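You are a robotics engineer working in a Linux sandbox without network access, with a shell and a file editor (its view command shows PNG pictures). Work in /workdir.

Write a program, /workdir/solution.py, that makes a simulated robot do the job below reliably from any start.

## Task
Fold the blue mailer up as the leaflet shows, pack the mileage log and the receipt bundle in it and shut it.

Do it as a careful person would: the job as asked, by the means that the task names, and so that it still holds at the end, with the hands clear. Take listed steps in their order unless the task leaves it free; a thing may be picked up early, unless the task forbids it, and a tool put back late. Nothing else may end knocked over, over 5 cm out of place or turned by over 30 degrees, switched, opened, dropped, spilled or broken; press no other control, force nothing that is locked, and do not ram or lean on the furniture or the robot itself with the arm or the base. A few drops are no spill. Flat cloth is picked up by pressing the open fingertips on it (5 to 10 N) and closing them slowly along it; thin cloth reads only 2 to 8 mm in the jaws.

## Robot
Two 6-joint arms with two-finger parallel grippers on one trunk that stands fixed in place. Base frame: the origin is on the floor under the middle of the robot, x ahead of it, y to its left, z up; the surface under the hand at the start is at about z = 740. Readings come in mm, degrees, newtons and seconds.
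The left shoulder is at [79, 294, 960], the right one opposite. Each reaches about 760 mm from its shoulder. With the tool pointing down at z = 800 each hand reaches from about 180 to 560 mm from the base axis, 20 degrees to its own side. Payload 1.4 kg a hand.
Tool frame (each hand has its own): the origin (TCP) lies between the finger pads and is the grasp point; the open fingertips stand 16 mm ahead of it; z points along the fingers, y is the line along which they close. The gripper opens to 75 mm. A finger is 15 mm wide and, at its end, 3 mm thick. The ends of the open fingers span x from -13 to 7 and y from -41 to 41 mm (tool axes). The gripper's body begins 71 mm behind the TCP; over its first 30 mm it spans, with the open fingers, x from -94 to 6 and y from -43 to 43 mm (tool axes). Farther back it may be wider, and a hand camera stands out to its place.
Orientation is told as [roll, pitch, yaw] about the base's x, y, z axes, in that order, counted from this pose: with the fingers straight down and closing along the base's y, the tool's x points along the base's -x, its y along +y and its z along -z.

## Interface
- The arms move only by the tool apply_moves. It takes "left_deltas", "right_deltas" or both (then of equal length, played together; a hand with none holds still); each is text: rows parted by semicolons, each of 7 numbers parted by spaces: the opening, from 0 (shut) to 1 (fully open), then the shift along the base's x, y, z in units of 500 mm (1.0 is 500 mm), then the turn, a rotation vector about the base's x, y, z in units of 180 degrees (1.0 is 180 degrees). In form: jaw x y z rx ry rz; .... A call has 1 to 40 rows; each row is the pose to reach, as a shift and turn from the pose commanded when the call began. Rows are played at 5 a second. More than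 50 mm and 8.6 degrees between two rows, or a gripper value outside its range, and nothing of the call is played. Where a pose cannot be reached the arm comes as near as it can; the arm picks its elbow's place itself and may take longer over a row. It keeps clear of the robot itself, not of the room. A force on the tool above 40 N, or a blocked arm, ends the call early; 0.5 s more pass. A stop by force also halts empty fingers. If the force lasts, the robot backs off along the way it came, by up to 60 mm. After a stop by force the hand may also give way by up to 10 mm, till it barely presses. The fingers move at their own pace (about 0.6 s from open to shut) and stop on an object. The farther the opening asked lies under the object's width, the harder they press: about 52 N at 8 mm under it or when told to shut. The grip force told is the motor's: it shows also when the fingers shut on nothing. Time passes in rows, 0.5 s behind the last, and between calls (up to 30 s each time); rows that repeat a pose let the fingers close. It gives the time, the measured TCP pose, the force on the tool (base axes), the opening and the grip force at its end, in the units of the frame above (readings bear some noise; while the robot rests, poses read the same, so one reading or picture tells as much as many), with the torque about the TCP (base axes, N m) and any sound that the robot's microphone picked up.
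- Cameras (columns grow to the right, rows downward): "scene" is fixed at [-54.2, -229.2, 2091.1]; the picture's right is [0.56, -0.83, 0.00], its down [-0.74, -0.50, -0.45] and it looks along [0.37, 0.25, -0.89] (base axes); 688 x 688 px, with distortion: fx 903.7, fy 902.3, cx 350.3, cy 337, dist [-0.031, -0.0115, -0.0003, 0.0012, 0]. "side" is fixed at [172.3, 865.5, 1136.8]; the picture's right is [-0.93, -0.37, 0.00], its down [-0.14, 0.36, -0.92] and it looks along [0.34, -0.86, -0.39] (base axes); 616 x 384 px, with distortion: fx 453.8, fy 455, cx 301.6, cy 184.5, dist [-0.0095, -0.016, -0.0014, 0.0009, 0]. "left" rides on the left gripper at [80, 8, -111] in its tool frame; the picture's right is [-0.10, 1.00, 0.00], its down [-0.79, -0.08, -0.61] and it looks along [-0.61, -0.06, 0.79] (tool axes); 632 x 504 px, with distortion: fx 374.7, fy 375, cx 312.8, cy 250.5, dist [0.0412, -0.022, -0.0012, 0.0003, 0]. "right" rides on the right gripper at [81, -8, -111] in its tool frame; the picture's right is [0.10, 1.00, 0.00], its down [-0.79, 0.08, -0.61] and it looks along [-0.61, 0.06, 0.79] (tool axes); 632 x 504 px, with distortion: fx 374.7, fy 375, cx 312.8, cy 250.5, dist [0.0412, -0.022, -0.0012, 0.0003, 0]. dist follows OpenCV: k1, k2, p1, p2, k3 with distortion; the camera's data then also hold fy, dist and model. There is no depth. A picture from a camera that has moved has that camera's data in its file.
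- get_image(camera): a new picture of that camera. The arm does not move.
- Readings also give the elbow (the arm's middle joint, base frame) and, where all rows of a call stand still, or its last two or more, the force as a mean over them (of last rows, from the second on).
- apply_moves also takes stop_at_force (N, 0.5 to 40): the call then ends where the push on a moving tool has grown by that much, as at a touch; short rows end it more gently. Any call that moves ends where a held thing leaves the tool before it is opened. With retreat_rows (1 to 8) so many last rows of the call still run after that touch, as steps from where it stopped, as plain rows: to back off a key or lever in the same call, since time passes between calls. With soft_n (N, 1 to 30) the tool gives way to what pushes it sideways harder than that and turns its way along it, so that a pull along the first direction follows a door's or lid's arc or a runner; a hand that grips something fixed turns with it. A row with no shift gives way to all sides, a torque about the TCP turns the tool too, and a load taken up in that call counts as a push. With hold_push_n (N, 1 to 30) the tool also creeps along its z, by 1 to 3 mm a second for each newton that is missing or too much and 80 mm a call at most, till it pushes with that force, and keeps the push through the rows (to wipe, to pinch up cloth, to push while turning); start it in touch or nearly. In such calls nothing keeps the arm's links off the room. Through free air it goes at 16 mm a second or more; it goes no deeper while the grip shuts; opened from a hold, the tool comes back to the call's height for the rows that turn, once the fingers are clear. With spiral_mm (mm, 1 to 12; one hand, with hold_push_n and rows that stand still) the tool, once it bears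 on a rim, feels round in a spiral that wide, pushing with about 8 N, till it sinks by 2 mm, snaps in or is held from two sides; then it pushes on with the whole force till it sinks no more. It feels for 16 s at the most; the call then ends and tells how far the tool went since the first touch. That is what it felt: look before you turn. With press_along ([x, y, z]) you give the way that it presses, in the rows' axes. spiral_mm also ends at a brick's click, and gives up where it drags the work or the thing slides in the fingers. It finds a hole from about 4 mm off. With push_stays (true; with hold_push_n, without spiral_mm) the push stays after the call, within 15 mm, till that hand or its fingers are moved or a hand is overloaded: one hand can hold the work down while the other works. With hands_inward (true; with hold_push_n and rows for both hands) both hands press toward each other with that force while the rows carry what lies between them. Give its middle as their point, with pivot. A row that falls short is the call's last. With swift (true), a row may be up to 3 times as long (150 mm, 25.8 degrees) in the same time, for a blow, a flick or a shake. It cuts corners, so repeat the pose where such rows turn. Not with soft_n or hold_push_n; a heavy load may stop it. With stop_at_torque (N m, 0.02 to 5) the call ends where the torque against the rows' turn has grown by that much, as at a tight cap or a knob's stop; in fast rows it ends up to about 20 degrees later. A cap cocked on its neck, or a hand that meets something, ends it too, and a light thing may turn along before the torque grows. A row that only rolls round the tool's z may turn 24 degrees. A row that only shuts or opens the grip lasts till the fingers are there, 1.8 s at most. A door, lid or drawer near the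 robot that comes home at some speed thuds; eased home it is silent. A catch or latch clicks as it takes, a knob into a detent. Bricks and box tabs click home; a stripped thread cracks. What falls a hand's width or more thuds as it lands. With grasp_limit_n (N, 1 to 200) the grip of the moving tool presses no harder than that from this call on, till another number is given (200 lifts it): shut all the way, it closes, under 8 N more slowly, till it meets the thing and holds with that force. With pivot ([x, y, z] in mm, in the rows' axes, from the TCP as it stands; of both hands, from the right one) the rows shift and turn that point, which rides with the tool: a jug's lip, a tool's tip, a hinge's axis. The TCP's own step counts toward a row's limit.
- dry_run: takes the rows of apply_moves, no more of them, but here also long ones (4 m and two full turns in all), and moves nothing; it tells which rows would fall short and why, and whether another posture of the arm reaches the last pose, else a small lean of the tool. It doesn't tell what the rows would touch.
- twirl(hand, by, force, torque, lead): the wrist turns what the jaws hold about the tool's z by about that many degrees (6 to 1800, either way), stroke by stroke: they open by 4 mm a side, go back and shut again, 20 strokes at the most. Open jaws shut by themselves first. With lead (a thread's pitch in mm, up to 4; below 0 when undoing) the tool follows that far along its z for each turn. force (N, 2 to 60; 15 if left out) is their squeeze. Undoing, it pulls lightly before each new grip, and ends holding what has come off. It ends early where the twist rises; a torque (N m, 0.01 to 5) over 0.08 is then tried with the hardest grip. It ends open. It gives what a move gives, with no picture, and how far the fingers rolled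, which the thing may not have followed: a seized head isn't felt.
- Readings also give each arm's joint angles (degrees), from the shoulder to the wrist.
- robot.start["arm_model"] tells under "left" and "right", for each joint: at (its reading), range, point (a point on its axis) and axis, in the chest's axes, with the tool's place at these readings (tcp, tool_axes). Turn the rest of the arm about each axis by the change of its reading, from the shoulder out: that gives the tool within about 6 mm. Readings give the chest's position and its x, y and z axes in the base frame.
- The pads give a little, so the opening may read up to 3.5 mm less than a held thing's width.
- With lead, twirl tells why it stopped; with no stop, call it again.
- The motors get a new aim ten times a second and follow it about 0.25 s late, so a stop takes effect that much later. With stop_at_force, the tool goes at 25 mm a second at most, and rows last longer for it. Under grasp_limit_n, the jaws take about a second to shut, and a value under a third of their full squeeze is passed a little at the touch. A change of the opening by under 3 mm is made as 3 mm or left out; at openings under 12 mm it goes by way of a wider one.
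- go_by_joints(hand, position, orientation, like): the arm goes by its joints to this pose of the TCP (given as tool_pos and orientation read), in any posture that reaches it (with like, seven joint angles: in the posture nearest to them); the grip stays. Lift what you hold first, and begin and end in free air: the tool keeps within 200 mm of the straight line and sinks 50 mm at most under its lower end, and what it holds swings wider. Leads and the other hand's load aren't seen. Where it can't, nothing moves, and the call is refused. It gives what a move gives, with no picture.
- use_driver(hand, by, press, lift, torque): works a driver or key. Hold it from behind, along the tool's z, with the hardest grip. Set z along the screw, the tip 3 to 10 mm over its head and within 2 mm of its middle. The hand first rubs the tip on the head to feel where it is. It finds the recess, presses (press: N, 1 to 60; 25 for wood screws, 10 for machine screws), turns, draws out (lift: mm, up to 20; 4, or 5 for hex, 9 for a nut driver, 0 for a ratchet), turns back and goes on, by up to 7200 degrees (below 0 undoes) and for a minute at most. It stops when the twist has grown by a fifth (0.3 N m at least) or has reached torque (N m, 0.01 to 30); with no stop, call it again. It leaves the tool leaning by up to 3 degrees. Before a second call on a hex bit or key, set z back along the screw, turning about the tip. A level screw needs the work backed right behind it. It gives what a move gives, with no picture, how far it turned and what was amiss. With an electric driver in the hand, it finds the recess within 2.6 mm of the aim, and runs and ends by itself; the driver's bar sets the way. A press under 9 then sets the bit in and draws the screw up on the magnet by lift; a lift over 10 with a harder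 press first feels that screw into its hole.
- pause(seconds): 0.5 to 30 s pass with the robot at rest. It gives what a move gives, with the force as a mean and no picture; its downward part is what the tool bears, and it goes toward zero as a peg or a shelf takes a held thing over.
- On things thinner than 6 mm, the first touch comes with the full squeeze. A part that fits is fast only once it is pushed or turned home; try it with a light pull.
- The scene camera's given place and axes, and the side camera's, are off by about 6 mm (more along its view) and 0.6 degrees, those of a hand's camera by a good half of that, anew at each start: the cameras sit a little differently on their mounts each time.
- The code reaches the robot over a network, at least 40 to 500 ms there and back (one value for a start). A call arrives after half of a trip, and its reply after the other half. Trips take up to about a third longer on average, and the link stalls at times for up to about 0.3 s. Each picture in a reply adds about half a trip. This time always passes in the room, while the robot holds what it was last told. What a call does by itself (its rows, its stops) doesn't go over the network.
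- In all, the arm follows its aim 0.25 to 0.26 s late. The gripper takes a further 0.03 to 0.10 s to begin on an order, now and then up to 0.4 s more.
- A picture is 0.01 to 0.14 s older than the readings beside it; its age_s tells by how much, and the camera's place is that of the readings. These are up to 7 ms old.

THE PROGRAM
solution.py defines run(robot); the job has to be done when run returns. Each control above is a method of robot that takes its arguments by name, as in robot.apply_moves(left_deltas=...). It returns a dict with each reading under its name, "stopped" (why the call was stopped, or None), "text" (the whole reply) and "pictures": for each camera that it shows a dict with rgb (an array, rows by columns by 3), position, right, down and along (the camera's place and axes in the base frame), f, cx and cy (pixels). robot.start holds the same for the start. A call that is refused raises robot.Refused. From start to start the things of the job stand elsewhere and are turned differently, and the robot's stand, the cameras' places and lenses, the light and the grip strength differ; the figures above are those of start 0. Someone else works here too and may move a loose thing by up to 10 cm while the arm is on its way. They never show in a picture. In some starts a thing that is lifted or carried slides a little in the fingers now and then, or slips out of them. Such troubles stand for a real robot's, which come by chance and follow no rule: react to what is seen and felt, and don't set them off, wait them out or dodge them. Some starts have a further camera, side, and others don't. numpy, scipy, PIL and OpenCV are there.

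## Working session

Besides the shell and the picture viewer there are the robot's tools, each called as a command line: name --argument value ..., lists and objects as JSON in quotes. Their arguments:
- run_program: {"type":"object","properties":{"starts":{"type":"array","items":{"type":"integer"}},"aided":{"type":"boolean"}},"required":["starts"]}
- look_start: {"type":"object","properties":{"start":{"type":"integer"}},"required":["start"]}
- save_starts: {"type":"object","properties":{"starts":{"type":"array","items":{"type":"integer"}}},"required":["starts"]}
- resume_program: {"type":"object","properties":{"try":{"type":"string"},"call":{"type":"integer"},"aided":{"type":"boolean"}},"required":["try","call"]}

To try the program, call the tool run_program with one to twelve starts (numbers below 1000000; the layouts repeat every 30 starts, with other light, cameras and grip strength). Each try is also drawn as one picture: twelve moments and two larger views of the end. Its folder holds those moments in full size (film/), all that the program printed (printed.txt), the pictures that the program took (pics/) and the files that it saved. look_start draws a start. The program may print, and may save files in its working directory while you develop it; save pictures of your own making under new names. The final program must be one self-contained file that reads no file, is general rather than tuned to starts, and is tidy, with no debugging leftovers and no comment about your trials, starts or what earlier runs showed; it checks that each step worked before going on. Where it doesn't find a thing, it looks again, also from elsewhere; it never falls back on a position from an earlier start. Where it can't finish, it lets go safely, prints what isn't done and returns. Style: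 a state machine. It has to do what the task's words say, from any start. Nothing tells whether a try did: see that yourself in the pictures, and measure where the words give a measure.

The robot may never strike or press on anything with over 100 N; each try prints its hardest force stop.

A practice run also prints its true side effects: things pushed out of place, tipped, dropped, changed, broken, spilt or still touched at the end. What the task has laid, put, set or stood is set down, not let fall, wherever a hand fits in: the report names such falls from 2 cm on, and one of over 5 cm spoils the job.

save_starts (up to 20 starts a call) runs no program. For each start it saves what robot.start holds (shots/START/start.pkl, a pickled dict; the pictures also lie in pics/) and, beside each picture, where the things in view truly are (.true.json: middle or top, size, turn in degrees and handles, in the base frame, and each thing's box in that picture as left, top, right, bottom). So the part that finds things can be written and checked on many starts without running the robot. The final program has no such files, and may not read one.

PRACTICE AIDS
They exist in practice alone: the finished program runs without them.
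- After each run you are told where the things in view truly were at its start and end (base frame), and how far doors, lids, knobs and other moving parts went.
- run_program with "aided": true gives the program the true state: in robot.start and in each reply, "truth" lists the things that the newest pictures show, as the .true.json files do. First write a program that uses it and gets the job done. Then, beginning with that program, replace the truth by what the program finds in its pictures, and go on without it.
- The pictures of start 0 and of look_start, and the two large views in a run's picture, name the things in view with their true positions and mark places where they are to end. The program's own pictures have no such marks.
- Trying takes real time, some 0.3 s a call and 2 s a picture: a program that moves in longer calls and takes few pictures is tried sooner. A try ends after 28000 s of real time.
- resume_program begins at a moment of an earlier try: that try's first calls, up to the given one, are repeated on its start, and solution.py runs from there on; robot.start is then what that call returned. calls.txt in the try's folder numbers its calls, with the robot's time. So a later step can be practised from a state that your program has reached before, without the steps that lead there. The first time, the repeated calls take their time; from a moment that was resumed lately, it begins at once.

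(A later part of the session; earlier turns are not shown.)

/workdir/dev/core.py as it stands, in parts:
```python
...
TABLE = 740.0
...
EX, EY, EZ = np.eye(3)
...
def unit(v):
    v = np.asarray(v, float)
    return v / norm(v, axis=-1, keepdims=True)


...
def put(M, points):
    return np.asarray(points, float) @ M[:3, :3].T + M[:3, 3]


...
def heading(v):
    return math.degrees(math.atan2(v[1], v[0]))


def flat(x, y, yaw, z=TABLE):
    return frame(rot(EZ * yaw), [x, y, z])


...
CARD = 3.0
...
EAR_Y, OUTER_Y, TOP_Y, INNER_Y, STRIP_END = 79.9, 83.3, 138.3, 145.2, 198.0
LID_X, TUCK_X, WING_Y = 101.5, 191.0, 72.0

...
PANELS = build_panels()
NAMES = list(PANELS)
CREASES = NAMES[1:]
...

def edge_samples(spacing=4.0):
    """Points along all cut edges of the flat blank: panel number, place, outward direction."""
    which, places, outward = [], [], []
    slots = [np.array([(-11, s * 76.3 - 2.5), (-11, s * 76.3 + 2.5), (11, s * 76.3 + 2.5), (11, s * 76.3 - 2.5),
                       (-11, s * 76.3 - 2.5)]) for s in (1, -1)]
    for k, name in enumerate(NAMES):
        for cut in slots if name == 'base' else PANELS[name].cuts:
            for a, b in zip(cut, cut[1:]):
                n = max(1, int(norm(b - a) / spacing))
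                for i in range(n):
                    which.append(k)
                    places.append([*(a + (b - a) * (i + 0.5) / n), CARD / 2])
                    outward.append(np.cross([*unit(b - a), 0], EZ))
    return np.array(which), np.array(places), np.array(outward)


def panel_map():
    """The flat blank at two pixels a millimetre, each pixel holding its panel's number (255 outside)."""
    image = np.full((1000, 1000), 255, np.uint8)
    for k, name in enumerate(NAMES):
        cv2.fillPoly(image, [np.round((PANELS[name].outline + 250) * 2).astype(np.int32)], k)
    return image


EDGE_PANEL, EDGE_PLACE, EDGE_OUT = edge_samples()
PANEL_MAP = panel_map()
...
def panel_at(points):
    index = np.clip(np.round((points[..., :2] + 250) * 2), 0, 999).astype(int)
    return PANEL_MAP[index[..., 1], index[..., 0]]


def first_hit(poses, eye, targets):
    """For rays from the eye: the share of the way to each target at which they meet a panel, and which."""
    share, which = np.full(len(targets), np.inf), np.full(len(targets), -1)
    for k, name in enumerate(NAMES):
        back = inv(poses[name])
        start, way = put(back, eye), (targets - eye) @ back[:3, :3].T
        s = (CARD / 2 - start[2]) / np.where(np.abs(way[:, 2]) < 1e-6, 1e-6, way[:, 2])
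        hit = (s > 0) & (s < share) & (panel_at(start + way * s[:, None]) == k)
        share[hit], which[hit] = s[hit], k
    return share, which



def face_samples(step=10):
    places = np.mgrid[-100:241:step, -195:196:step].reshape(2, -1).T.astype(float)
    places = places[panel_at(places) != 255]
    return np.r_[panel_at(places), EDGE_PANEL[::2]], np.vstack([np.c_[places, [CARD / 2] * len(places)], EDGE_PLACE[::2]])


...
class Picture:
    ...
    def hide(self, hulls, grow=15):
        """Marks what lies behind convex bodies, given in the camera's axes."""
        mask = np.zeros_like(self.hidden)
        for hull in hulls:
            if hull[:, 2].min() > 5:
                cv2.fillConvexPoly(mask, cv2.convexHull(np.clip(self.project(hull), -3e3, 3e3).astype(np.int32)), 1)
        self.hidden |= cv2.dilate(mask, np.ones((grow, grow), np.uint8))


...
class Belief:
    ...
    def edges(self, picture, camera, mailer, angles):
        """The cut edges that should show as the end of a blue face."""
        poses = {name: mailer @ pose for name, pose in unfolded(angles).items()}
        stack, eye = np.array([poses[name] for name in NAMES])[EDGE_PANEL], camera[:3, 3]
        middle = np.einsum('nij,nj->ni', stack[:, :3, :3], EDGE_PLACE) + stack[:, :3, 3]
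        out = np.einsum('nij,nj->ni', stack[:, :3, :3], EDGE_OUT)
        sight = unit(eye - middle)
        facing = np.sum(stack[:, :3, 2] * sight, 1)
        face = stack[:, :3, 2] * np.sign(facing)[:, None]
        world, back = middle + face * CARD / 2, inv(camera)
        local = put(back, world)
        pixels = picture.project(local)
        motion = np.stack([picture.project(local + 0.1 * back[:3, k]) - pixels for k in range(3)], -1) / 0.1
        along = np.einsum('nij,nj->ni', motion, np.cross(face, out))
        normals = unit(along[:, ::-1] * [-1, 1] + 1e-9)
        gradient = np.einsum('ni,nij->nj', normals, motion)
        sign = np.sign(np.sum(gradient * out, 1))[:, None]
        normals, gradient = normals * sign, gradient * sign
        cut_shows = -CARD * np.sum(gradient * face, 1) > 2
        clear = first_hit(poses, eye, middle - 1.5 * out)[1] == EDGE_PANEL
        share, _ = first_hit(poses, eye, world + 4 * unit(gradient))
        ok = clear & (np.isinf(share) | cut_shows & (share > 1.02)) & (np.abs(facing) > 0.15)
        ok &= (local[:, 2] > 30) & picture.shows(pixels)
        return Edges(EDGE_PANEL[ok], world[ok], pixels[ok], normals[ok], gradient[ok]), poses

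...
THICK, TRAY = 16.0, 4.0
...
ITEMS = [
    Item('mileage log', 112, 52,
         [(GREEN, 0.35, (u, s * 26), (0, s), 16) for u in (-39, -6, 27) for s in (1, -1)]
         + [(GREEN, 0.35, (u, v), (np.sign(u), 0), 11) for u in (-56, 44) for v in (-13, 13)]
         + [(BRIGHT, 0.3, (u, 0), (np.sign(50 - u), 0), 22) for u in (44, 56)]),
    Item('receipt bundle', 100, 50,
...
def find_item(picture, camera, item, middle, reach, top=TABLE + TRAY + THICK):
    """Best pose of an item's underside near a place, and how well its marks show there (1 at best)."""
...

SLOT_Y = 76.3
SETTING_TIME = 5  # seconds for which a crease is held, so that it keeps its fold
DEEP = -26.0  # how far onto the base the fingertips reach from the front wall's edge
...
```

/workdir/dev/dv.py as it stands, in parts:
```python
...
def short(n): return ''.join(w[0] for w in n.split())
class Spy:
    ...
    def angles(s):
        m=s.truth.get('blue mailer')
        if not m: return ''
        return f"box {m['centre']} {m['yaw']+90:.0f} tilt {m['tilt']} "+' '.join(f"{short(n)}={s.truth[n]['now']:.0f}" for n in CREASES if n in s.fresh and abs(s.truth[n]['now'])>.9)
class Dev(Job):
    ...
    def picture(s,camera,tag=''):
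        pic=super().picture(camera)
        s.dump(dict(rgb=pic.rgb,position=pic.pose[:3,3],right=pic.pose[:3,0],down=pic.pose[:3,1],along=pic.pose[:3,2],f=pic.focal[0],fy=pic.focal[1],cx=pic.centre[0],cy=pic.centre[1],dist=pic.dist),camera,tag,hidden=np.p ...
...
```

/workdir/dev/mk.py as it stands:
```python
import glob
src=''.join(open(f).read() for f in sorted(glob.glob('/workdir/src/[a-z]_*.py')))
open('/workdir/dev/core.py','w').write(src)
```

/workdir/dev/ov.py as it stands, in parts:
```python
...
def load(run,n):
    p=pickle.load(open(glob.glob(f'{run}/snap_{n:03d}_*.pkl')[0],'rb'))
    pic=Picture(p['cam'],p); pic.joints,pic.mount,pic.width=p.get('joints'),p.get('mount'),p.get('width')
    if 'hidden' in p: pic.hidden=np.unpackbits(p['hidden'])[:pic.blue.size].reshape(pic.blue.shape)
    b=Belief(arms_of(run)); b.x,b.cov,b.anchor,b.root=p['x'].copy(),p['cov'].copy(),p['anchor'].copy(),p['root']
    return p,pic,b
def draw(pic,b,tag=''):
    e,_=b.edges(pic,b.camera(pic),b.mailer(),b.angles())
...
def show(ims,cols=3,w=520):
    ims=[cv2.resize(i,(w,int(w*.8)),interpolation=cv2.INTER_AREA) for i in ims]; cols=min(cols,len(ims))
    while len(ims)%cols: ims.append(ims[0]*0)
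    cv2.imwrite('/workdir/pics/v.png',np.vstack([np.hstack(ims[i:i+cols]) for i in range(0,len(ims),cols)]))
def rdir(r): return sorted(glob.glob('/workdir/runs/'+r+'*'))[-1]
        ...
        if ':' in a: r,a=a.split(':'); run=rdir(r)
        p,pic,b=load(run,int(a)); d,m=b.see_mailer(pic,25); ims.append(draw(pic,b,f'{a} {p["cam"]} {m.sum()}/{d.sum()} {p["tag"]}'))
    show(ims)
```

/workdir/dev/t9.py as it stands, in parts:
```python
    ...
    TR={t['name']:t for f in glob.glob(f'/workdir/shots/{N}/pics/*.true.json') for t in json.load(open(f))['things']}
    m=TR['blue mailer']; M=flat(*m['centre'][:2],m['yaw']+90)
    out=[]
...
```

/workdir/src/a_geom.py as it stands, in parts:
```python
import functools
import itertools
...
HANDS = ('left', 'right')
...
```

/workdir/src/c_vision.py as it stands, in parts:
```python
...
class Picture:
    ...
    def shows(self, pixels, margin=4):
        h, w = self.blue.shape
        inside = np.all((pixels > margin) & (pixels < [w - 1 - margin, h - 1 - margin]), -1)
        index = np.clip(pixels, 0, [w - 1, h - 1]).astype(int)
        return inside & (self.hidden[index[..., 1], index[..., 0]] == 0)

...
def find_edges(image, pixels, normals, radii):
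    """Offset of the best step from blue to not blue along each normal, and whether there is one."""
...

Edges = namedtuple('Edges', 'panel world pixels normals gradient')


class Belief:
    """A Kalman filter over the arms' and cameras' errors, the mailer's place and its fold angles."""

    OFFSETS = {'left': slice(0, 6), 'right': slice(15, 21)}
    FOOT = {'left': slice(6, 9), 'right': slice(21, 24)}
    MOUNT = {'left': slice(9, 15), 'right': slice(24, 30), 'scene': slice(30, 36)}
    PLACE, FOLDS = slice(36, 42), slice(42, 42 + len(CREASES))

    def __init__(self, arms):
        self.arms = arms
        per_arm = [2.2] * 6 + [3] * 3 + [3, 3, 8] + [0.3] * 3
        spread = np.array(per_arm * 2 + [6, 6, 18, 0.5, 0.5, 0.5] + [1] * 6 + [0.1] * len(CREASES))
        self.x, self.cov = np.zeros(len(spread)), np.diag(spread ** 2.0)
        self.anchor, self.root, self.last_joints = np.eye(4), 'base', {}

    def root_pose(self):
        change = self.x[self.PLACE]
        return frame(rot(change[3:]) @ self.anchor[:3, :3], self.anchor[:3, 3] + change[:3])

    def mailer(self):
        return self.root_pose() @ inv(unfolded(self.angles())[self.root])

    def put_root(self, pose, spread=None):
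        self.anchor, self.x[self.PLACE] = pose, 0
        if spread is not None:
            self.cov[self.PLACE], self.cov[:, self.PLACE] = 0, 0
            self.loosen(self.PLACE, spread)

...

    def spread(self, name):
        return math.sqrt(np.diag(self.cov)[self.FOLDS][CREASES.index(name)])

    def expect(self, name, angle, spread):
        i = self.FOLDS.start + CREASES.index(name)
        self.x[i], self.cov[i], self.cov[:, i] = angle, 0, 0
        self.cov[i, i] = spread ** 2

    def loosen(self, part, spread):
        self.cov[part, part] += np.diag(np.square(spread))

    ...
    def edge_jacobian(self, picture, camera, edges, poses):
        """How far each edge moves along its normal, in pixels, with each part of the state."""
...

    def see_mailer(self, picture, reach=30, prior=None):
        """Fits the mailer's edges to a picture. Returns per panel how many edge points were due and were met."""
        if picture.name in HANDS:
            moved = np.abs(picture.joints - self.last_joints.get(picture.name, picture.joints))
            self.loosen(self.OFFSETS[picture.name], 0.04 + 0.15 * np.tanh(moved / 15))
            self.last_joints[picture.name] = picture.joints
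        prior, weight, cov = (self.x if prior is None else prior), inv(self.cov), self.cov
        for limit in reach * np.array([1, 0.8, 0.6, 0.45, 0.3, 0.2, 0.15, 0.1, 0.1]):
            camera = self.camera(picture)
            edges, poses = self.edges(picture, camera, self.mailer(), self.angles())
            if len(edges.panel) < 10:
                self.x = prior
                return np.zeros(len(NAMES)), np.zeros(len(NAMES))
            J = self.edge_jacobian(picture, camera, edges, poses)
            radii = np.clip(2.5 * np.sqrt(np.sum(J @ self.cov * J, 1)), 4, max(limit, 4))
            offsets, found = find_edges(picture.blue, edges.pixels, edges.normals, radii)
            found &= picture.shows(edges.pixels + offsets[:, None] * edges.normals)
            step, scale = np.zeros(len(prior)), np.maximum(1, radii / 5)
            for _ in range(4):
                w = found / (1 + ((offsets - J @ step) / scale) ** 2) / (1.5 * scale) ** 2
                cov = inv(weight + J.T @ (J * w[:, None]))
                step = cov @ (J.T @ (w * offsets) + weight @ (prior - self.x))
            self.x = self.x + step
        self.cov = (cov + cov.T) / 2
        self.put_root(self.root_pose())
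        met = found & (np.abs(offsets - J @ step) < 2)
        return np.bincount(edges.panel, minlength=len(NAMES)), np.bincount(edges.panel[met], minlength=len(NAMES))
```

View /workdir/pics/v.png

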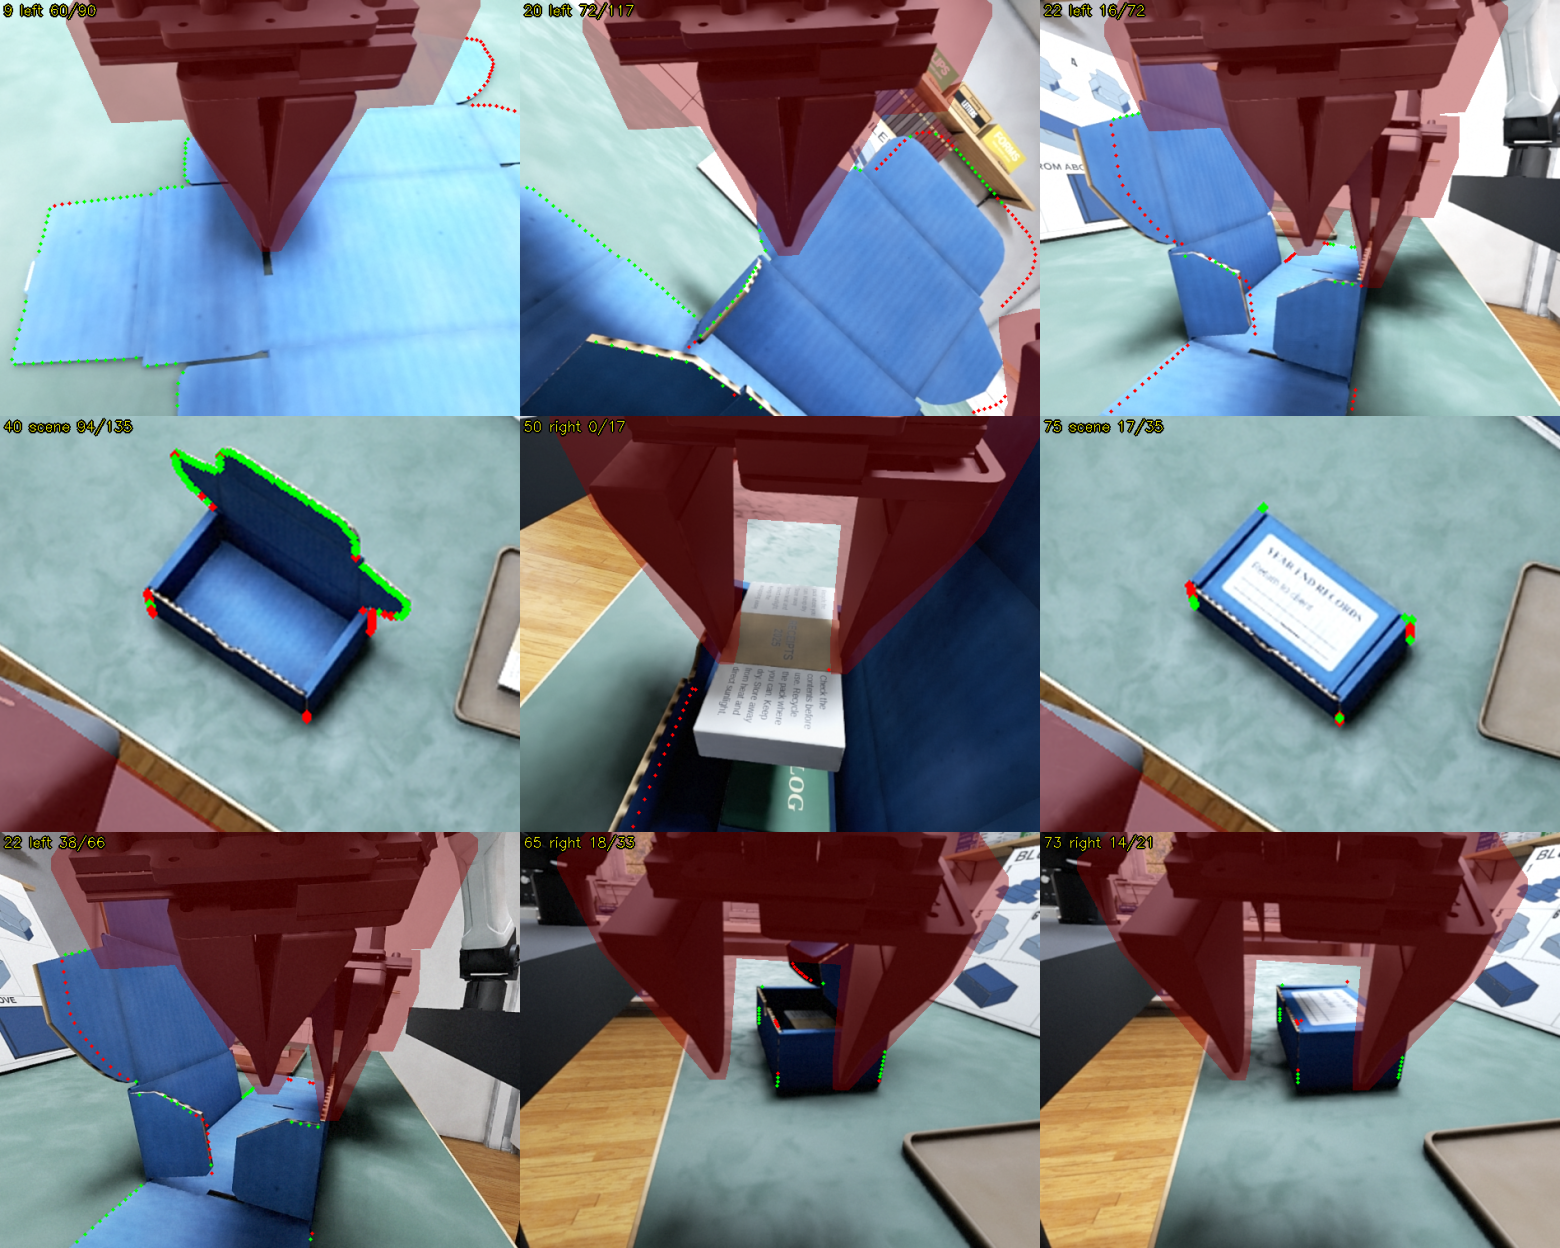

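```bash
cd /workdir; cp -r src /workdir/dev/src_086; cp dev/core.py dev/core086.py; python3 - <<'EOF'
import re
p='src/b_mailer.py'; s=open(p).read()
a=s.index('def edge_samples'); b=s.index('def panel_map')
s=s[:a]+'''def edge_samples():
    """Points along all edges of the flat blank's panels: panel number, place, outward direction, whether it is a cut."""
    slots = [np.array([(-11, -2.5), (-11, 2.5), (11, 2.5), (11, -2.5), (-11, -2.5)]) + [0, s * SLOT_Y] for s in (1, -1)]
    lines = [('base', slot, True) for slot in slots]
    for name in CREASES:
        panel = PANELS[name]
        lines += [(name, cut, True) for cut in panel.cuts]
        lines += [(name, panel.outline[[-1, 0]], False), (panel.parent, panel.outline[[0, -1]], False)]
    samples = []
    for name, line, cut in lines:
        for a, b in zip(line, line[1:]):
            n = max(1, int(norm(b - a) / (4 if cut else 8)))
            samples += [(NAMES.index(name), [*(a + (b - a) * (i + 0.5) / n), CARD / 2], np.cross([*unit(b - a), 0], EZ), cut)
                        for i in range(n)]
    return map(np.array, zip(*samples))


'''+s[b:]
s=s.replace("EDGE_PANEL, EDGE_PLACE, EDGE_OUT = edge_samples()","EDGE_PANEL, EDGE_PLACE, EDGE_OUT, EDGE_CUT = edge_samples()")
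s=s.replace("LID_X, TUCK_X, WING_Y = 101.5, 191.0, 72.0","LID_X, TUCK_X, WING_Y, SLOT_Y = 101.5, 191.0, 72.0, 76.3")
s=s.replace("""    return np.r_[panel_at(places), EDGE_PANEL[::2]], np.vstack([np.c_[places, [CARD / 2] * len(places)], EDGE_PLACE[::2]])""",
"""    rim = np.flatnonzero(EDGE_CUT)[::2]
    return np.r_[panel_at(places), EDGE_PANEL[rim]], np.vstack([np.c_[places, [CARD / 2] * len(places)], EDGE_PLACE[rim]])""")
s=s.replace("    return share, which\n\n\n\n","    return share, which\n\n\n")
open(p,'w').write(s)
p='src/e_steps.py'; s=open(p).read(); s=s.replace("SLOT_Y = 76.3\n",""); open(p,'w').write(s)
p='src/c_vision.py'; s=open(p).read()
s=s.replace('''"""The cut edges that should show as the end of a blue face."""''','''"""The edges that should show as the end of a blue face."""''')
s=s.replace('''        world, back = middle + face * CARD / 2, inv(camera)
''','''        outline = unit(np.cross(sight, np.cross(out, face)) * -1)
        outline *= np.sign(np.sum(outline * out, 1))[:, None]
        world, back = middle + np.where(EDGE_CUT[:, None], face, outline) * CARD / 2, inv(camera)
''')
s=s.replace('''        cut_shows = -CARD * np.sum(gradient * face, 1) > 2
''','''        cut_shows = EDGE_CUT & (-CARD * np.sum(gradient * face, 1) > 2)
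''')
s=s.replace('''world + 4 * unit(gradient))''','''world + np.where(EDGE_CUT[:, None], 4 * unit(gradient), 0))''')
s=s.replace('''            if hull[:, 2].min() > 5:
                cv2''','''            hull = hull[hull[:, 2] > 5]
            if len(hull):
                cv2''')
open(p,'w').write(s)
EOF
cd dev; python3 mk.py; python3 ov.py 086_start0:9 20 22 40 50 75 086_start7:22 65 73
```

```text
(no output)
```

View /workdir/pics/v.png

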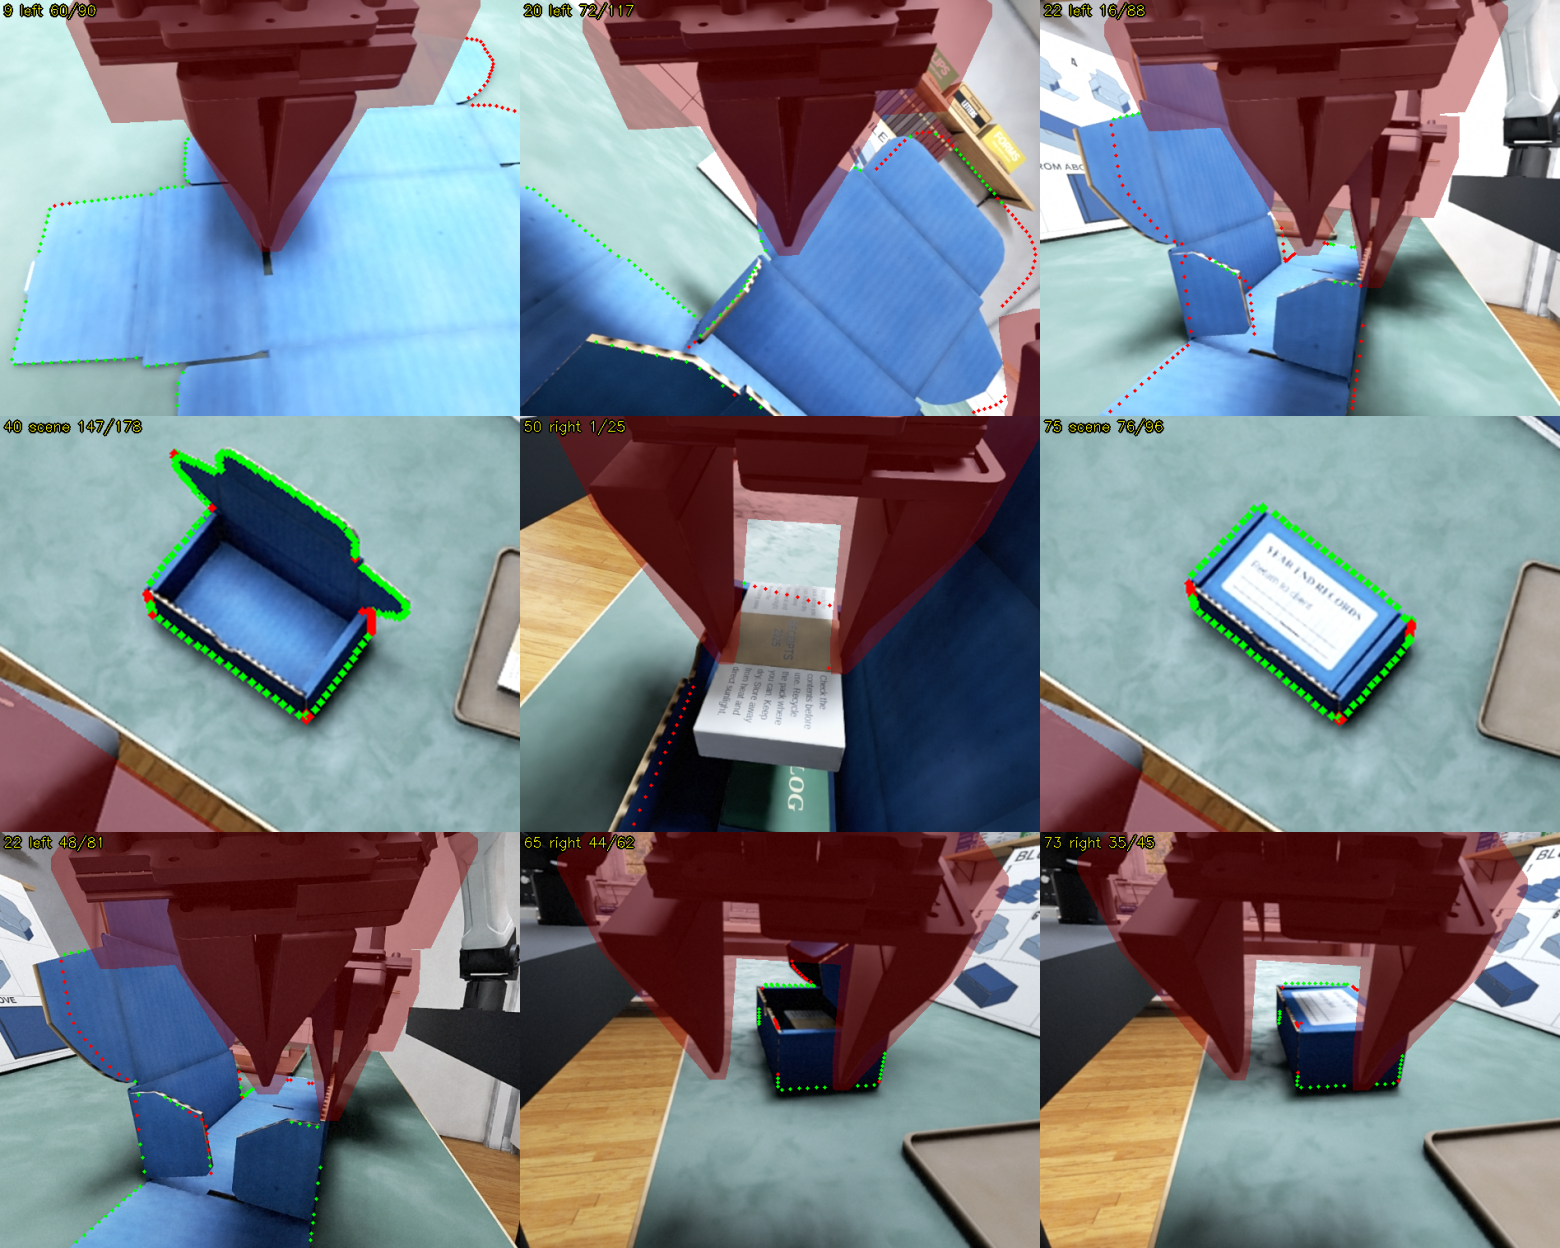

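```bash
cd /workdir; python3 - <<'EOF'
p='src/c_vision.py'; s=open(p).read()
s=s.replace('''        outline = unit(np.cross(sight, np.cross(out, face)) * -1)
        outline *= np.sign(np.sum(outline * out, 1))[:, None]
        world, back = middle + np.where(EDGE_CUT[:, None], face, outline) * CARD / 2, inv(camera)
''','''        rounded = unit(np.cross(sight, np.cross(out, face)))
        world, back = middle + np.where(EDGE_CUT[:, None], face, rounded) * CARD / 2, inv(camera)
''')
s=s.replace('''        self.anchor, self.root, self.last_joints = np.eye(4), 'base', {}
''','''        self.anchor, self.root, self.last_joints = np.eye(4), 'base', {}
        self.slack = np.full(len(CREASES), 0.1)  # by how much each fold may change unseen

    def copy(self):
        twin = copy.copy(self)
        twin.x, twin.cov, twin.slack = self.x.copy(), self.cov.copy(), self.slack.copy()
        return twin
''')
s=s.replace('''    def spread(self, name):
        return math.sqrt(np.diag(self.cov)[self.FOLDS][CREASES.index(name)])

''','')
s=s.replace('''        self.cov[i, i] = spread ** 2
''','''        self.cov[i, i], self.slack[CREASES.index(name)] = spread ** 2, spread
''')
a=s.index('    def see_mailer')
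s=s[:a]+'''    def fit(self, picture, reach):
        """Fits the mailer's edges to a picture. Returns how many edge points were due and how many were met."""
        prior, weight = self.x, inv(self.cov)
        for limit in reach * np.array([1, 0.8, 0.6, 0.45, 0.3, 0.2, 0.15, 0.1, 0.1]):
            camera = self.camera(picture)
            edges, poses = self.edges(picture, camera, self.mailer(), self.angles())
            if len(edges.panel) < 10:
                self.x = prior
                return Sighting(0, 0)
            J = self.edge_jacobian(picture, camera, edges, poses)
            radii = np.clip(2.5 * np.sqrt(np.sum(J @ self.cov * J, 1)), 4, max(limit, 4))
            offsets, found = find_edges(picture.blue, edges.pixels, edges.normals, radii)
            found &= picture.shows(edges.pixels + offsets[:, None] * edges.normals)
            step, scale = np.zeros(len(prior)), np.maximum(1, radii / 5)
            for _ in range(4):
                w = found / (1 + ((offsets - J @ step) / scale) ** 2) / (1.5 * scale) ** 2
                cov = inv(weight + J.T @ (J * w[:, None]))
                step = cov @ (J.T @ (w * offsets) + weight @ (prior - self.x))
            self.x = self.x + step
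        self.cov = (cov + cov.T) / 2
        self.put_root(self.root_pose())
        return Sighting(len(found), np.sum(found & (np.abs(offsets - J @ step) < 2)))

    def rivals(self, guesses):
        """This belief, one in which everything has shifted, and one for each guess at a fold angle."""
        loose = self.copy()
        free = self.cov[self.PLACE, self.PLACE][2, 2] > 0.01
        loose.loosen(self.PLACE, [5, 5, 5 * free, 3 * free, 3 * free, 3])
        loose.loosen(self.FOLDS, self.slack)
        yield from (self.copy(), loose.copy())
        for name, angle in guesses:
            rival = loose.copy()
            rival.expect(name, angle, 7)
            yield rival

    def after(self, picture, reach, guesses=()):
        """The belief that explains a picture best, and how well it does."""
        if picture.name in HANDS:
            moved = np.abs(picture.joints - self.last_joints.get(picture.name, picture.joints))
            self.loosen(self.OFFSETS[picture.name], 0.04 + 0.15 * np.tanh(moved / 15))
            self.last_joints[picture.name] = picture.joints
        self.loosen(self.FOLDS, self.slack / 4)
        best, best_seen = None, None
        for rival in self.rivals(guesses):
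            seen = rival.fit(picture, reach)
            if best is None or seen.worth() > best_seen.worth() + 3 + 0.04 * seen.due:
                best, best_seen = rival, seen
            if not guesses and seen.met > 0.9 * seen.due:
                break
        return best, best_seen
'''
s=s.replace('''Edges = namedtuple('Edges', 'panel world pixels normals gradient')
''','''Edges = namedtuple('Edges', 'panel world pixels normals gradient')


class Sighting(namedtuple('Sighting', 'due met')):
    def worth(self):
        return self.met - 0.5 * (self.due - self.met)

    def fails(self):
        return self.met < 0.45 * self.due - 8
''')
open(p,'w').write(s)
p='src/a_geom.py'; s=open(p).read(); s=s.replace('import functools','import copy\nimport functools'); open(p,'w').write(s)
p='dev/ov.py'; s=open(p).read()
s=s.replace("    return p,pic,b\n","    b.slack=p.get('slack',np.where(abs(b.x[Belief.FOLDS])<1,.1,np.where(abs(b.x[Belief.FOLDS]-90)<1.5,1.5,5)))\n    if pic.name in HANDS: b.last_joints={pic.name:pic.joints+30}\n    return p,pic,b\n")
s=s.replace("d,m=b.see_mailer(pic,25)","b,(d,m)=b.after(pic,25)").replace("{m.sum()}/{d.sum()}","{m}/{d}")
open(p,'w').write(s)
EOF
cd dev; python3 mk.py; cat > ev1.py <<'EOF'
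from ov import *
import re,time
from dv import short
for s in sys.argv[1:]:
    run=rdir(s); o=[]
    for l in open(run+'/log.txt'):
        m=re.match(r'  look (\d+) (\w+) (\d+)/(\d+)',l)
        if m:
            p,pic,b=load(run,int(m[1])); t=time.time(); b,(d,k)=b.after(pic,25)
            err=' '.join(f"{short(n)}{b.angle(n)-p['truth'][n]['now']:+.0f}" for n in CREASES if n in p['fresh'] and abs(b.angle(n)-p['truth'][n]['now'])>4)
            o.append(f"{m[1]}{m[2][0]}:{k}/{d}"+(f"({err})" if err else ''))
    print(s,' '.join(o),round(time.time()-t,2))
EOF
python3 ev1.py 086_start0 086_start7 086_start13 086_start27
```

```text
086_start0 9l:60/90 11l:71/71 13s:0/0 14l:36/45 16s:286/308 17s:214/239 19l:69/75(rbe-4) 20l:73/120(bw+6) 21l:150/180(rbe-4) 22l:93/99(lfe-5 rbe-4) 24s:265/273 25l:119/125(fw-9 bw+6) 26l:127/142 29s:139/150 31r:76/98 32r:80/91 33r:64/79 34r:87/107 36s:187/196 37r:65/84 38r:116/143 40s:148/178(rwt-5) 44r:20/31(rwt-5 riw+6) 50r:23/31(rwt-5 riw+6) 53l:58/59(rwt-5) 54r:55/56(rwt-5) 55r:69/73(rwt-5) 57r:49/51(rwt-5) 58r:61/64(rwt-5) 60r:61/77(rwt-5 riw+6) 61l:56/58(rwt-5 riw+6) 62l:89/92(rwt-5 riw+6) 64r:56/71(tf+4 rwt-5 riw+6) 65l:53/59(rwt-5 riw+6) 66r:75/91(rwt-5) 67r:60/81 68r:75/84 69r:54/66 70r:40/56(rwt-5) 71r:40/53(tf+4 rwt-5) 72r:44/46(tf+4 rwt-5) 73r:53/58(rwt-5) 74r:58/63(rwt-5) 75s:76/95(rwt-5) 0.09
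086_start7 9l:87/87 11l:65/66 13s:266/269 14l:50/56 16s:278/282 17s:191/214 19l:68/72 20l:131/137 21l:134/173 22l:87/95(lfe-5) 24s:268/274 25l:116/123 26l:123/146 29s:59/59 31r:73/92 32r:63/68 33r:94/115 34r:90/112 36s:75/77 37r:75/84 38r:123/155 40s:22/26(rwt-5) 44r:23/32(rwt-5 riw+6) 49r:24/34(rwt-5 riw+6) 52l:69/70(rwt-5) 53r:55/58(rwt-5) 54r:72/77(rlw+7 rwt-5) 56r:56/56(rlw+7 rwt-5) 57r:73/84(rlw+6 rwt-5) 59r:75/81(rwt-5 riw+6) 60l:61/62(rlw+4 rwt-5 riw+6) 61l:91/92(rlw+6 rwt-5 riw+6) 63r:48/60(tf+6 rwt-5 riw+6) 64l:55/64(rlw+6 rwt-5 riw+6) 65r:49/61(rlw+6 rwt-5) 66r:48/59(tf-4 rlw+6 rwt-5) 67r:45/58(l-9 tf-4 rlw+6) 68r:44/58(l-9 tf-5 rlw+6) 69r:45/52(l-4 tf-6 rlw+6) 70r:50/60(tf-10 rlw+6) 71r:30/39(tf-7 rlw+6 rwt-5) 72r:24/30(tf-8 rlw+6 rwt-5) 73r:33/45(rwt-5) 74s:52/56(rwt-5) 0.09
086_start13 9l:92/92 11l:71/71 13s:228/229 14l:59/63 16s:287/288 17s:128/166(lbe-6) 19l:68/75 20l:138/142 21l:120/166 22l:89/93 24s:213/219 25l:117/120 26l:136/159 29s:95/97(lwt-5 liw+4) 31r:58/74(lwt-5 liw+4) 32r:74/80(lwt-5 liw+4) 33r:81/96(lwt-5 liw+4) 34r:87/103(lwt-5 liw+5) 36s:129/133(lwt-5 liw+5) 37r:86/109(lwt-5 liw+5) 38r:119/149 40s:70/72(liw+4 rwt-5) 44r:17/30(liw+4 rwt-5 riw+6) 49r:27/30(liw+4 rwt-5 riw+6) 52l:70/73(liw+4 rwt-5) 53r:56/64(liw+4 rwt-5) 54r:65/72(liw+4 rwt-5) 56r:49/53(liw+4 rwt-5) 57r:54/58(liw+4 rwt-5) 59r:59/69(rwt-5 riw+5) 60l:57/61(liw+4 rwt-5 riw+5) 61l:90/92(rwt-5 riw+5) 63r:56/72(liw+4 rwt-5 riw+5) 64l:57/61(rwt-5 riw+5) 65r:52/69(l+4 liw+4 rwt-5) 66r:34/43(l+4 tf-5 liw+4 rwt-5) 67r:49/65(l+5 liw+4 rwt-5) 68r:32/40(l-7 tf-4 liw+4 rwt-5) 69r:47/66(l+5 tf-16 liw+4 rwt-5) 70r:50/64(tf-8 liw+4 rwt-5) 71r:31/40(l+5 liw+4 rwt-5) 72r:28/34(tf-7 liw+4 rwt-5) 73r:22/25(tf-9 liw+4 rwt-5) 74r:43/52(liw+4 rwt-5 riw+5) 75s:72/73(liw+4 rwt-5) 0.05
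086_start27 9l:97/97 11l:78/82 13s:229/230 14l:52/68 16s:285/288(rbe+6) 17s:124/128(lbe-9) 19l:72/82 20l:130/139 21l:133/176 22l:81/88 24s:209/241 25l:110/122 26l:132/158 29s:95/99 31r:80/94 32r:89/99 33r:61/76 34r:89/107 36s:128/131 37r:73/83 38r:124/156 40s:64/66(liw+4 rwt-4) 44r:23/31(liw+4 rwt-4 riw+5) 49r:22/32(liw+4 rwt-4 riw+5) 52l:73/74(liw+4 rwt-4) 53r:56/56(liw+4 rwt-4) 54r:67/74(liw+4 rwt-4) 56r:44/45(liw+4 rwt-4) 57r:61/65(liw+4 rwt-4) 59r:55/66(rwt-4 riw+5) 60l:55/60(rwt-4 riw+5) 61l:91/95(rwt-4 riw+5) 63r:54/62(tf+4 liw+4 rwt-4 riw+5) 64l:57/75(rwt-4 riw+5) 65r:68/83(l+5 tf-6 liw+4 rwt-4) 66r:56/66(l+6 tf-9 liw+4 rwt-4) 67r:52/62(l+6 tf-6 liw+4) 68r:49/55(l+5 tf-8 liw+4) 69r:45/51(tf-8 liw+4 rwt-4) 70r:33/40(tf-14 rwt-4) 71r:24/33(l+5 tf-13 rwt-4) 72r:20/22(tf-10 rwt-4) 73r:42/44(rwt-4) 74s:66/68(rwt-4) 0.04
```

```bash
cd /workdir/dev; cat > ev2.py <<'EOF'
from ov import *
import re,time,core086
for s in sys.argv[1:]:
    run=rdir(s); L=open(run+'/log.txt').read().split('CP left_wing')[1]
    for m in list(re.finditer(r'  look (\d+) right',L))[1:]:
        p,pic,b=load(run,int(m[1])); T=p['truth']
        o=f"{s} {m[1]} true {T['lid']['now']:.0f} {T['tuck flap']['now']:.0f} {'tuck flap' in p['fresh']} felt {b.angle('lid'):.0f} {b.angle('tuck flap'):.0f}"
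        ob=core086.Belief(b.arms); ob.x,ob.cov,ob.anchor,ob.root=b.x.copy(),b.cov.copy(),b.anchor.copy(),b.root
        ob.see_mailer(pic,25); o+=f" | old {ob.angle('lid'):.0f} {ob.angle('tuck flap'):.0f}"
        c=b.copy(); k=c.fit(pic,25); o+=f" | plain {c.angle('lid'):.0f} {c.angle('tuck flap'):.0f} {k.met}/{k.due}"
        c,k=b.after(pic,25); o+=f" | rivals {c.angle('lid'):.0f} {c.angle('tuck flap'):.0f} {k.met}/{k.due}"
        print(o)
EOF
python3 ev2.py 086_start0 086_start7 086_start13 086_start27 | cut -c10-
```

```text
0 66 true 16 111 True felt 17 109 | old 18 112 | plain 18 112 69/99 | rivals 18 112 75/91
0 67 true 25 116 True felt 26 115 | old 28 115 | plain 28 115 65/87 | rivals 28 115 60/81
0 68 true 33 118 True felt 35 116 | old 35 116 | plain 36 116 71/94 | rivals 36 117 75/84
0 69 true 42 120 True felt 43 117 | old 43 116 | plain 45 118 57/74 | rivals 45 118 54/66
0 70 true 49 122 True felt 48 123 | old 50 120 | plain 52 124 41/59 | rivals 52 125 40/56
0 71 true 53 122 True felt 52 126 | old 56 125 | plain 57 125 46/64 | rivals 57 126 40/53
0 72 true 60 123 True felt 58 129 | old 63 127 | plain 62 128 45/57 | rivals 62 128 44/46
0 73 true 62 124 True felt 61 127 | old 65 126 | plain 65 126 49/67 | rivals 65 127 53/58
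0 74 true 92 88 True felt 90 90 | old 90 90 | plain 90 90 57/77 | rivals 89 90 58/63
7 65 true 12 117 True felt 17 114 | old 16 114 | plain 17 114 41/61 | rivals 16 114 49/61
7 66 true 15 126 True felt 20 122 | old 20 122 | plain 20 122 41/61 | rivals 19 122 48/59
7 67 true 20 130 True felt 25 125 | old 12 125 | plain 24 125 35/56 | rivals 11 125 45/58
7 68 true 20 129 True felt 26 124 | old 26 124 | plain 26 124 31/53 | rivals 11 124 44/58
7 69 true 29 129 True felt 35 123 | old 27 123 | plain 26 123 37/53 | rivals 24 123 45/52
7 70 true 35 129 True felt 41 122 | old 39 119 | plain 38 119 38/53 | rivals 37 118 50/60
7 71 true 49 127 True felt 54 118 | old 51 120 | plain 53 121 25/36 | rivals 52 120 30/39
7 72 true 61 126 True felt 66 114 | old 65 117 | plain 64 118 24/31 | rivals 64 117 24/30
7 73 true 92 88 True felt 90 90 | old 90 90 | plain 90 90 27/45 | rivals 90 90 33/45
13 65 true 11 118 True felt 15 115 | old 16 115 | plain 16 115 38/60 | rivals 15 115 52/69
13 66 true 14 125 True felt 18 122 | old 19 120 | plain 19 121 39/62 | rivals 18 120 34/43
13 67 true 16 131 True felt 20 128 | old 22 128 | plain 22 128 49/68 | rivals 21 128 49/65
13 68 true 24 131 True felt 30 126 | old 16 126 | plain 15 126 46/66 | rivals 17 126 32/40
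13 69 true 24 129 True felt 32 119 | old 31 115 | plain 29 113 45/64 | rivals 28 113 47/66
13 70 true 34 128 True felt 40 120 | old 36 117 | plain 36 120 47/62 | rivals 36 120 50/64
13 71 true 45 128 True felt 50 118 | old 47 121 | plain 50 124 31/41 | rivals 49 124 31/40
13 72 true 57 126 True felt 62 114 | old 60 119 | plain 60 119 28/34 | rivals 60 119 28/34
13 73 true 67 124 True felt 71 115 | old 71 115 | plain 71 115 22/25 | rivals 71 115 22/25
13 74 true 92 88 True felt 90 90 | old 90 90 | plain 90 90 17/50 | rivals 90 90 43/52
27 65 true 7 129 True felt 13 122 | old 13 122 | plain 13 122 69/86 | rivals 13 123 68/83
27 66 true 13 132 True felt 18 125 | old 19 122 | plain 19 123 53/69 | rivals 19 123 56/66
27 67 true 16 135 True felt 21 129 | old 23 129 | plain 22 129 52/63 | rivals 22 129 52/62
27 68 true 24 136 True felt 31 127 | old 30 127 | plain 29 127 46/55 | rivals 29 127 49/55
27 69 true 32 134 True felt 38 125 | old 36 127 | plain 35 127 46/53 | rivals 35 126 45/51
27 70 true 41 134 True felt 48 121 | old 46 123 | plain 45 120 32/39 | rivals 44 120 33/40
27 71 true 52 133 True felt 57 118 | old 57 118 | plain 57 121 24/34 | rivals 57 120 24/33
27 72 true 63 131 True felt 66 118 | old 66 121 | plain 66 121 20/22 | rivals 66 121 20/22
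27 73 true 92 88 True felt 90 90 | old 90 90 | plain 90 90 32/45 | rivals 89 90 42/44
```

```bash
cd /workdir/dev; python3 ov.py 086_start13:66 68 69 70 086_start27:65 66 68 70 71
```

```text
(no output)
```

View /workdir/pics/v.png

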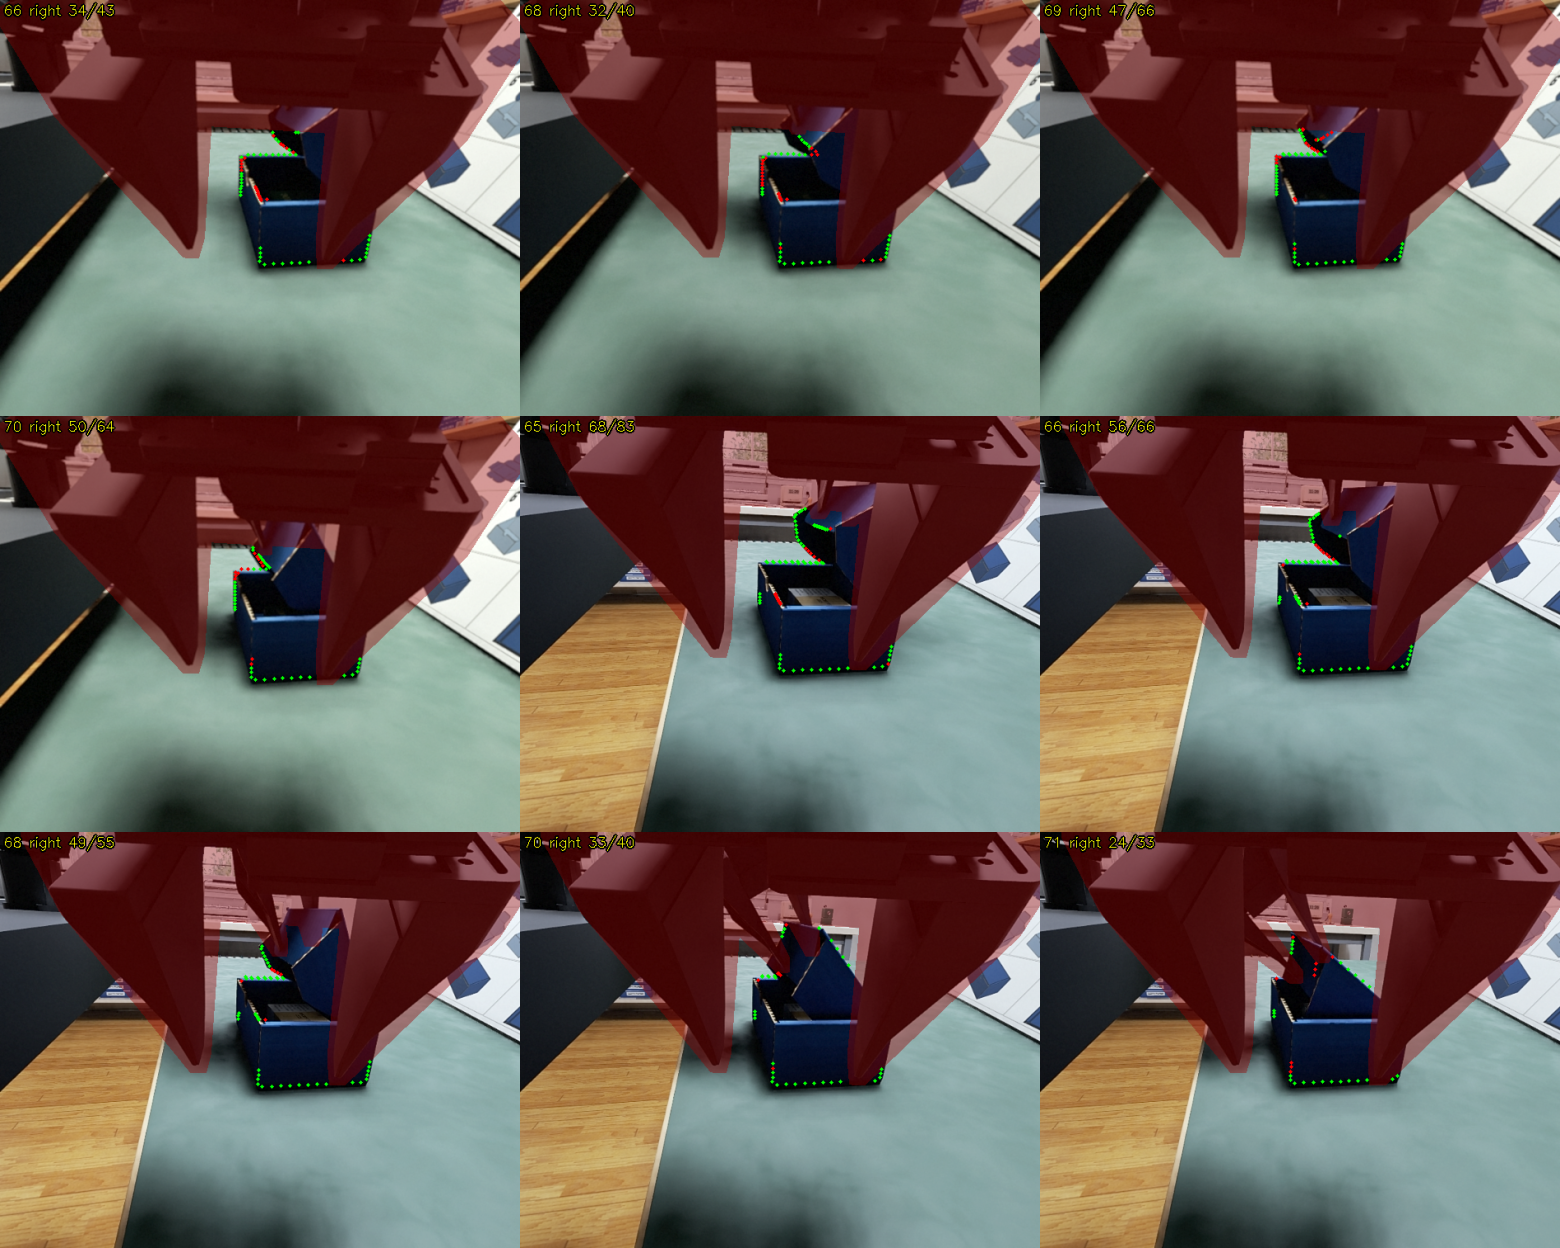

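```bash
cd /workdir/dev; cat > ev3.py <<'EOF'
from ov import *
ims=[]
for s,ns in (('086_start0',(45,51)),('086_start7',(45,50)),('086_start13',(45,50)),('086_start27',(45,50))):
    run=rdir(s)
    for n,item,level in zip(ns,ITEMS,(0,THICK)):
        p,pic,b=load(run,n); M=b.mailer()
        pose,fit=find_item(pic,b.camera(pic),item,M[:2,3],40,top=TABLE+CARD+level+THICK)
        t=p['truth']; L=inv(M)@pose; m=t['blue mailer']; Tm=flat(*m['centre'][:2],m['yaw']+90)
        print(s,n,p['cam'],item.name,round(fit,2),L[:2,3].round(),round(heading(L[:3,0])),'true',put(inv(Tm),t[item.name]['centre']).round())
        ims.append(draw(pic,b,f'{s} {n} {fit:.2f}'))
show(ims,4,400)
EOF
python3 ev3.py
```

```text
086_start0 45 right mileage log 0.44 [10. -4.] -91 true [10.  2. 11.]
086_start0 51 right receipt bundle 0.97 [4. 6.] 89 true [ 9.  1. 27.]
086_start7 45 right mileage log 0.4 [10. -6.] -92 true [10. -1. 11.]
086_start7 50 right receipt bundle 0.98 [4. 4.] 92 true [ 9. -1. 27.]
086_start13 45 right mileage log 0.49 [10. 14.] 88 true [11.  1. 11.]
086_start13 50 right receipt bundle 0.42 [ 7. -5.] 96 true [  84. -491.   12.]
086_start27 45 right mileage log 0.55 [10. -4.] 88 true [10. -9. 11.]
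086_start27 50 right receipt bundle 0.99 [6. 2.] 92 true [11. -1. 27.]
```

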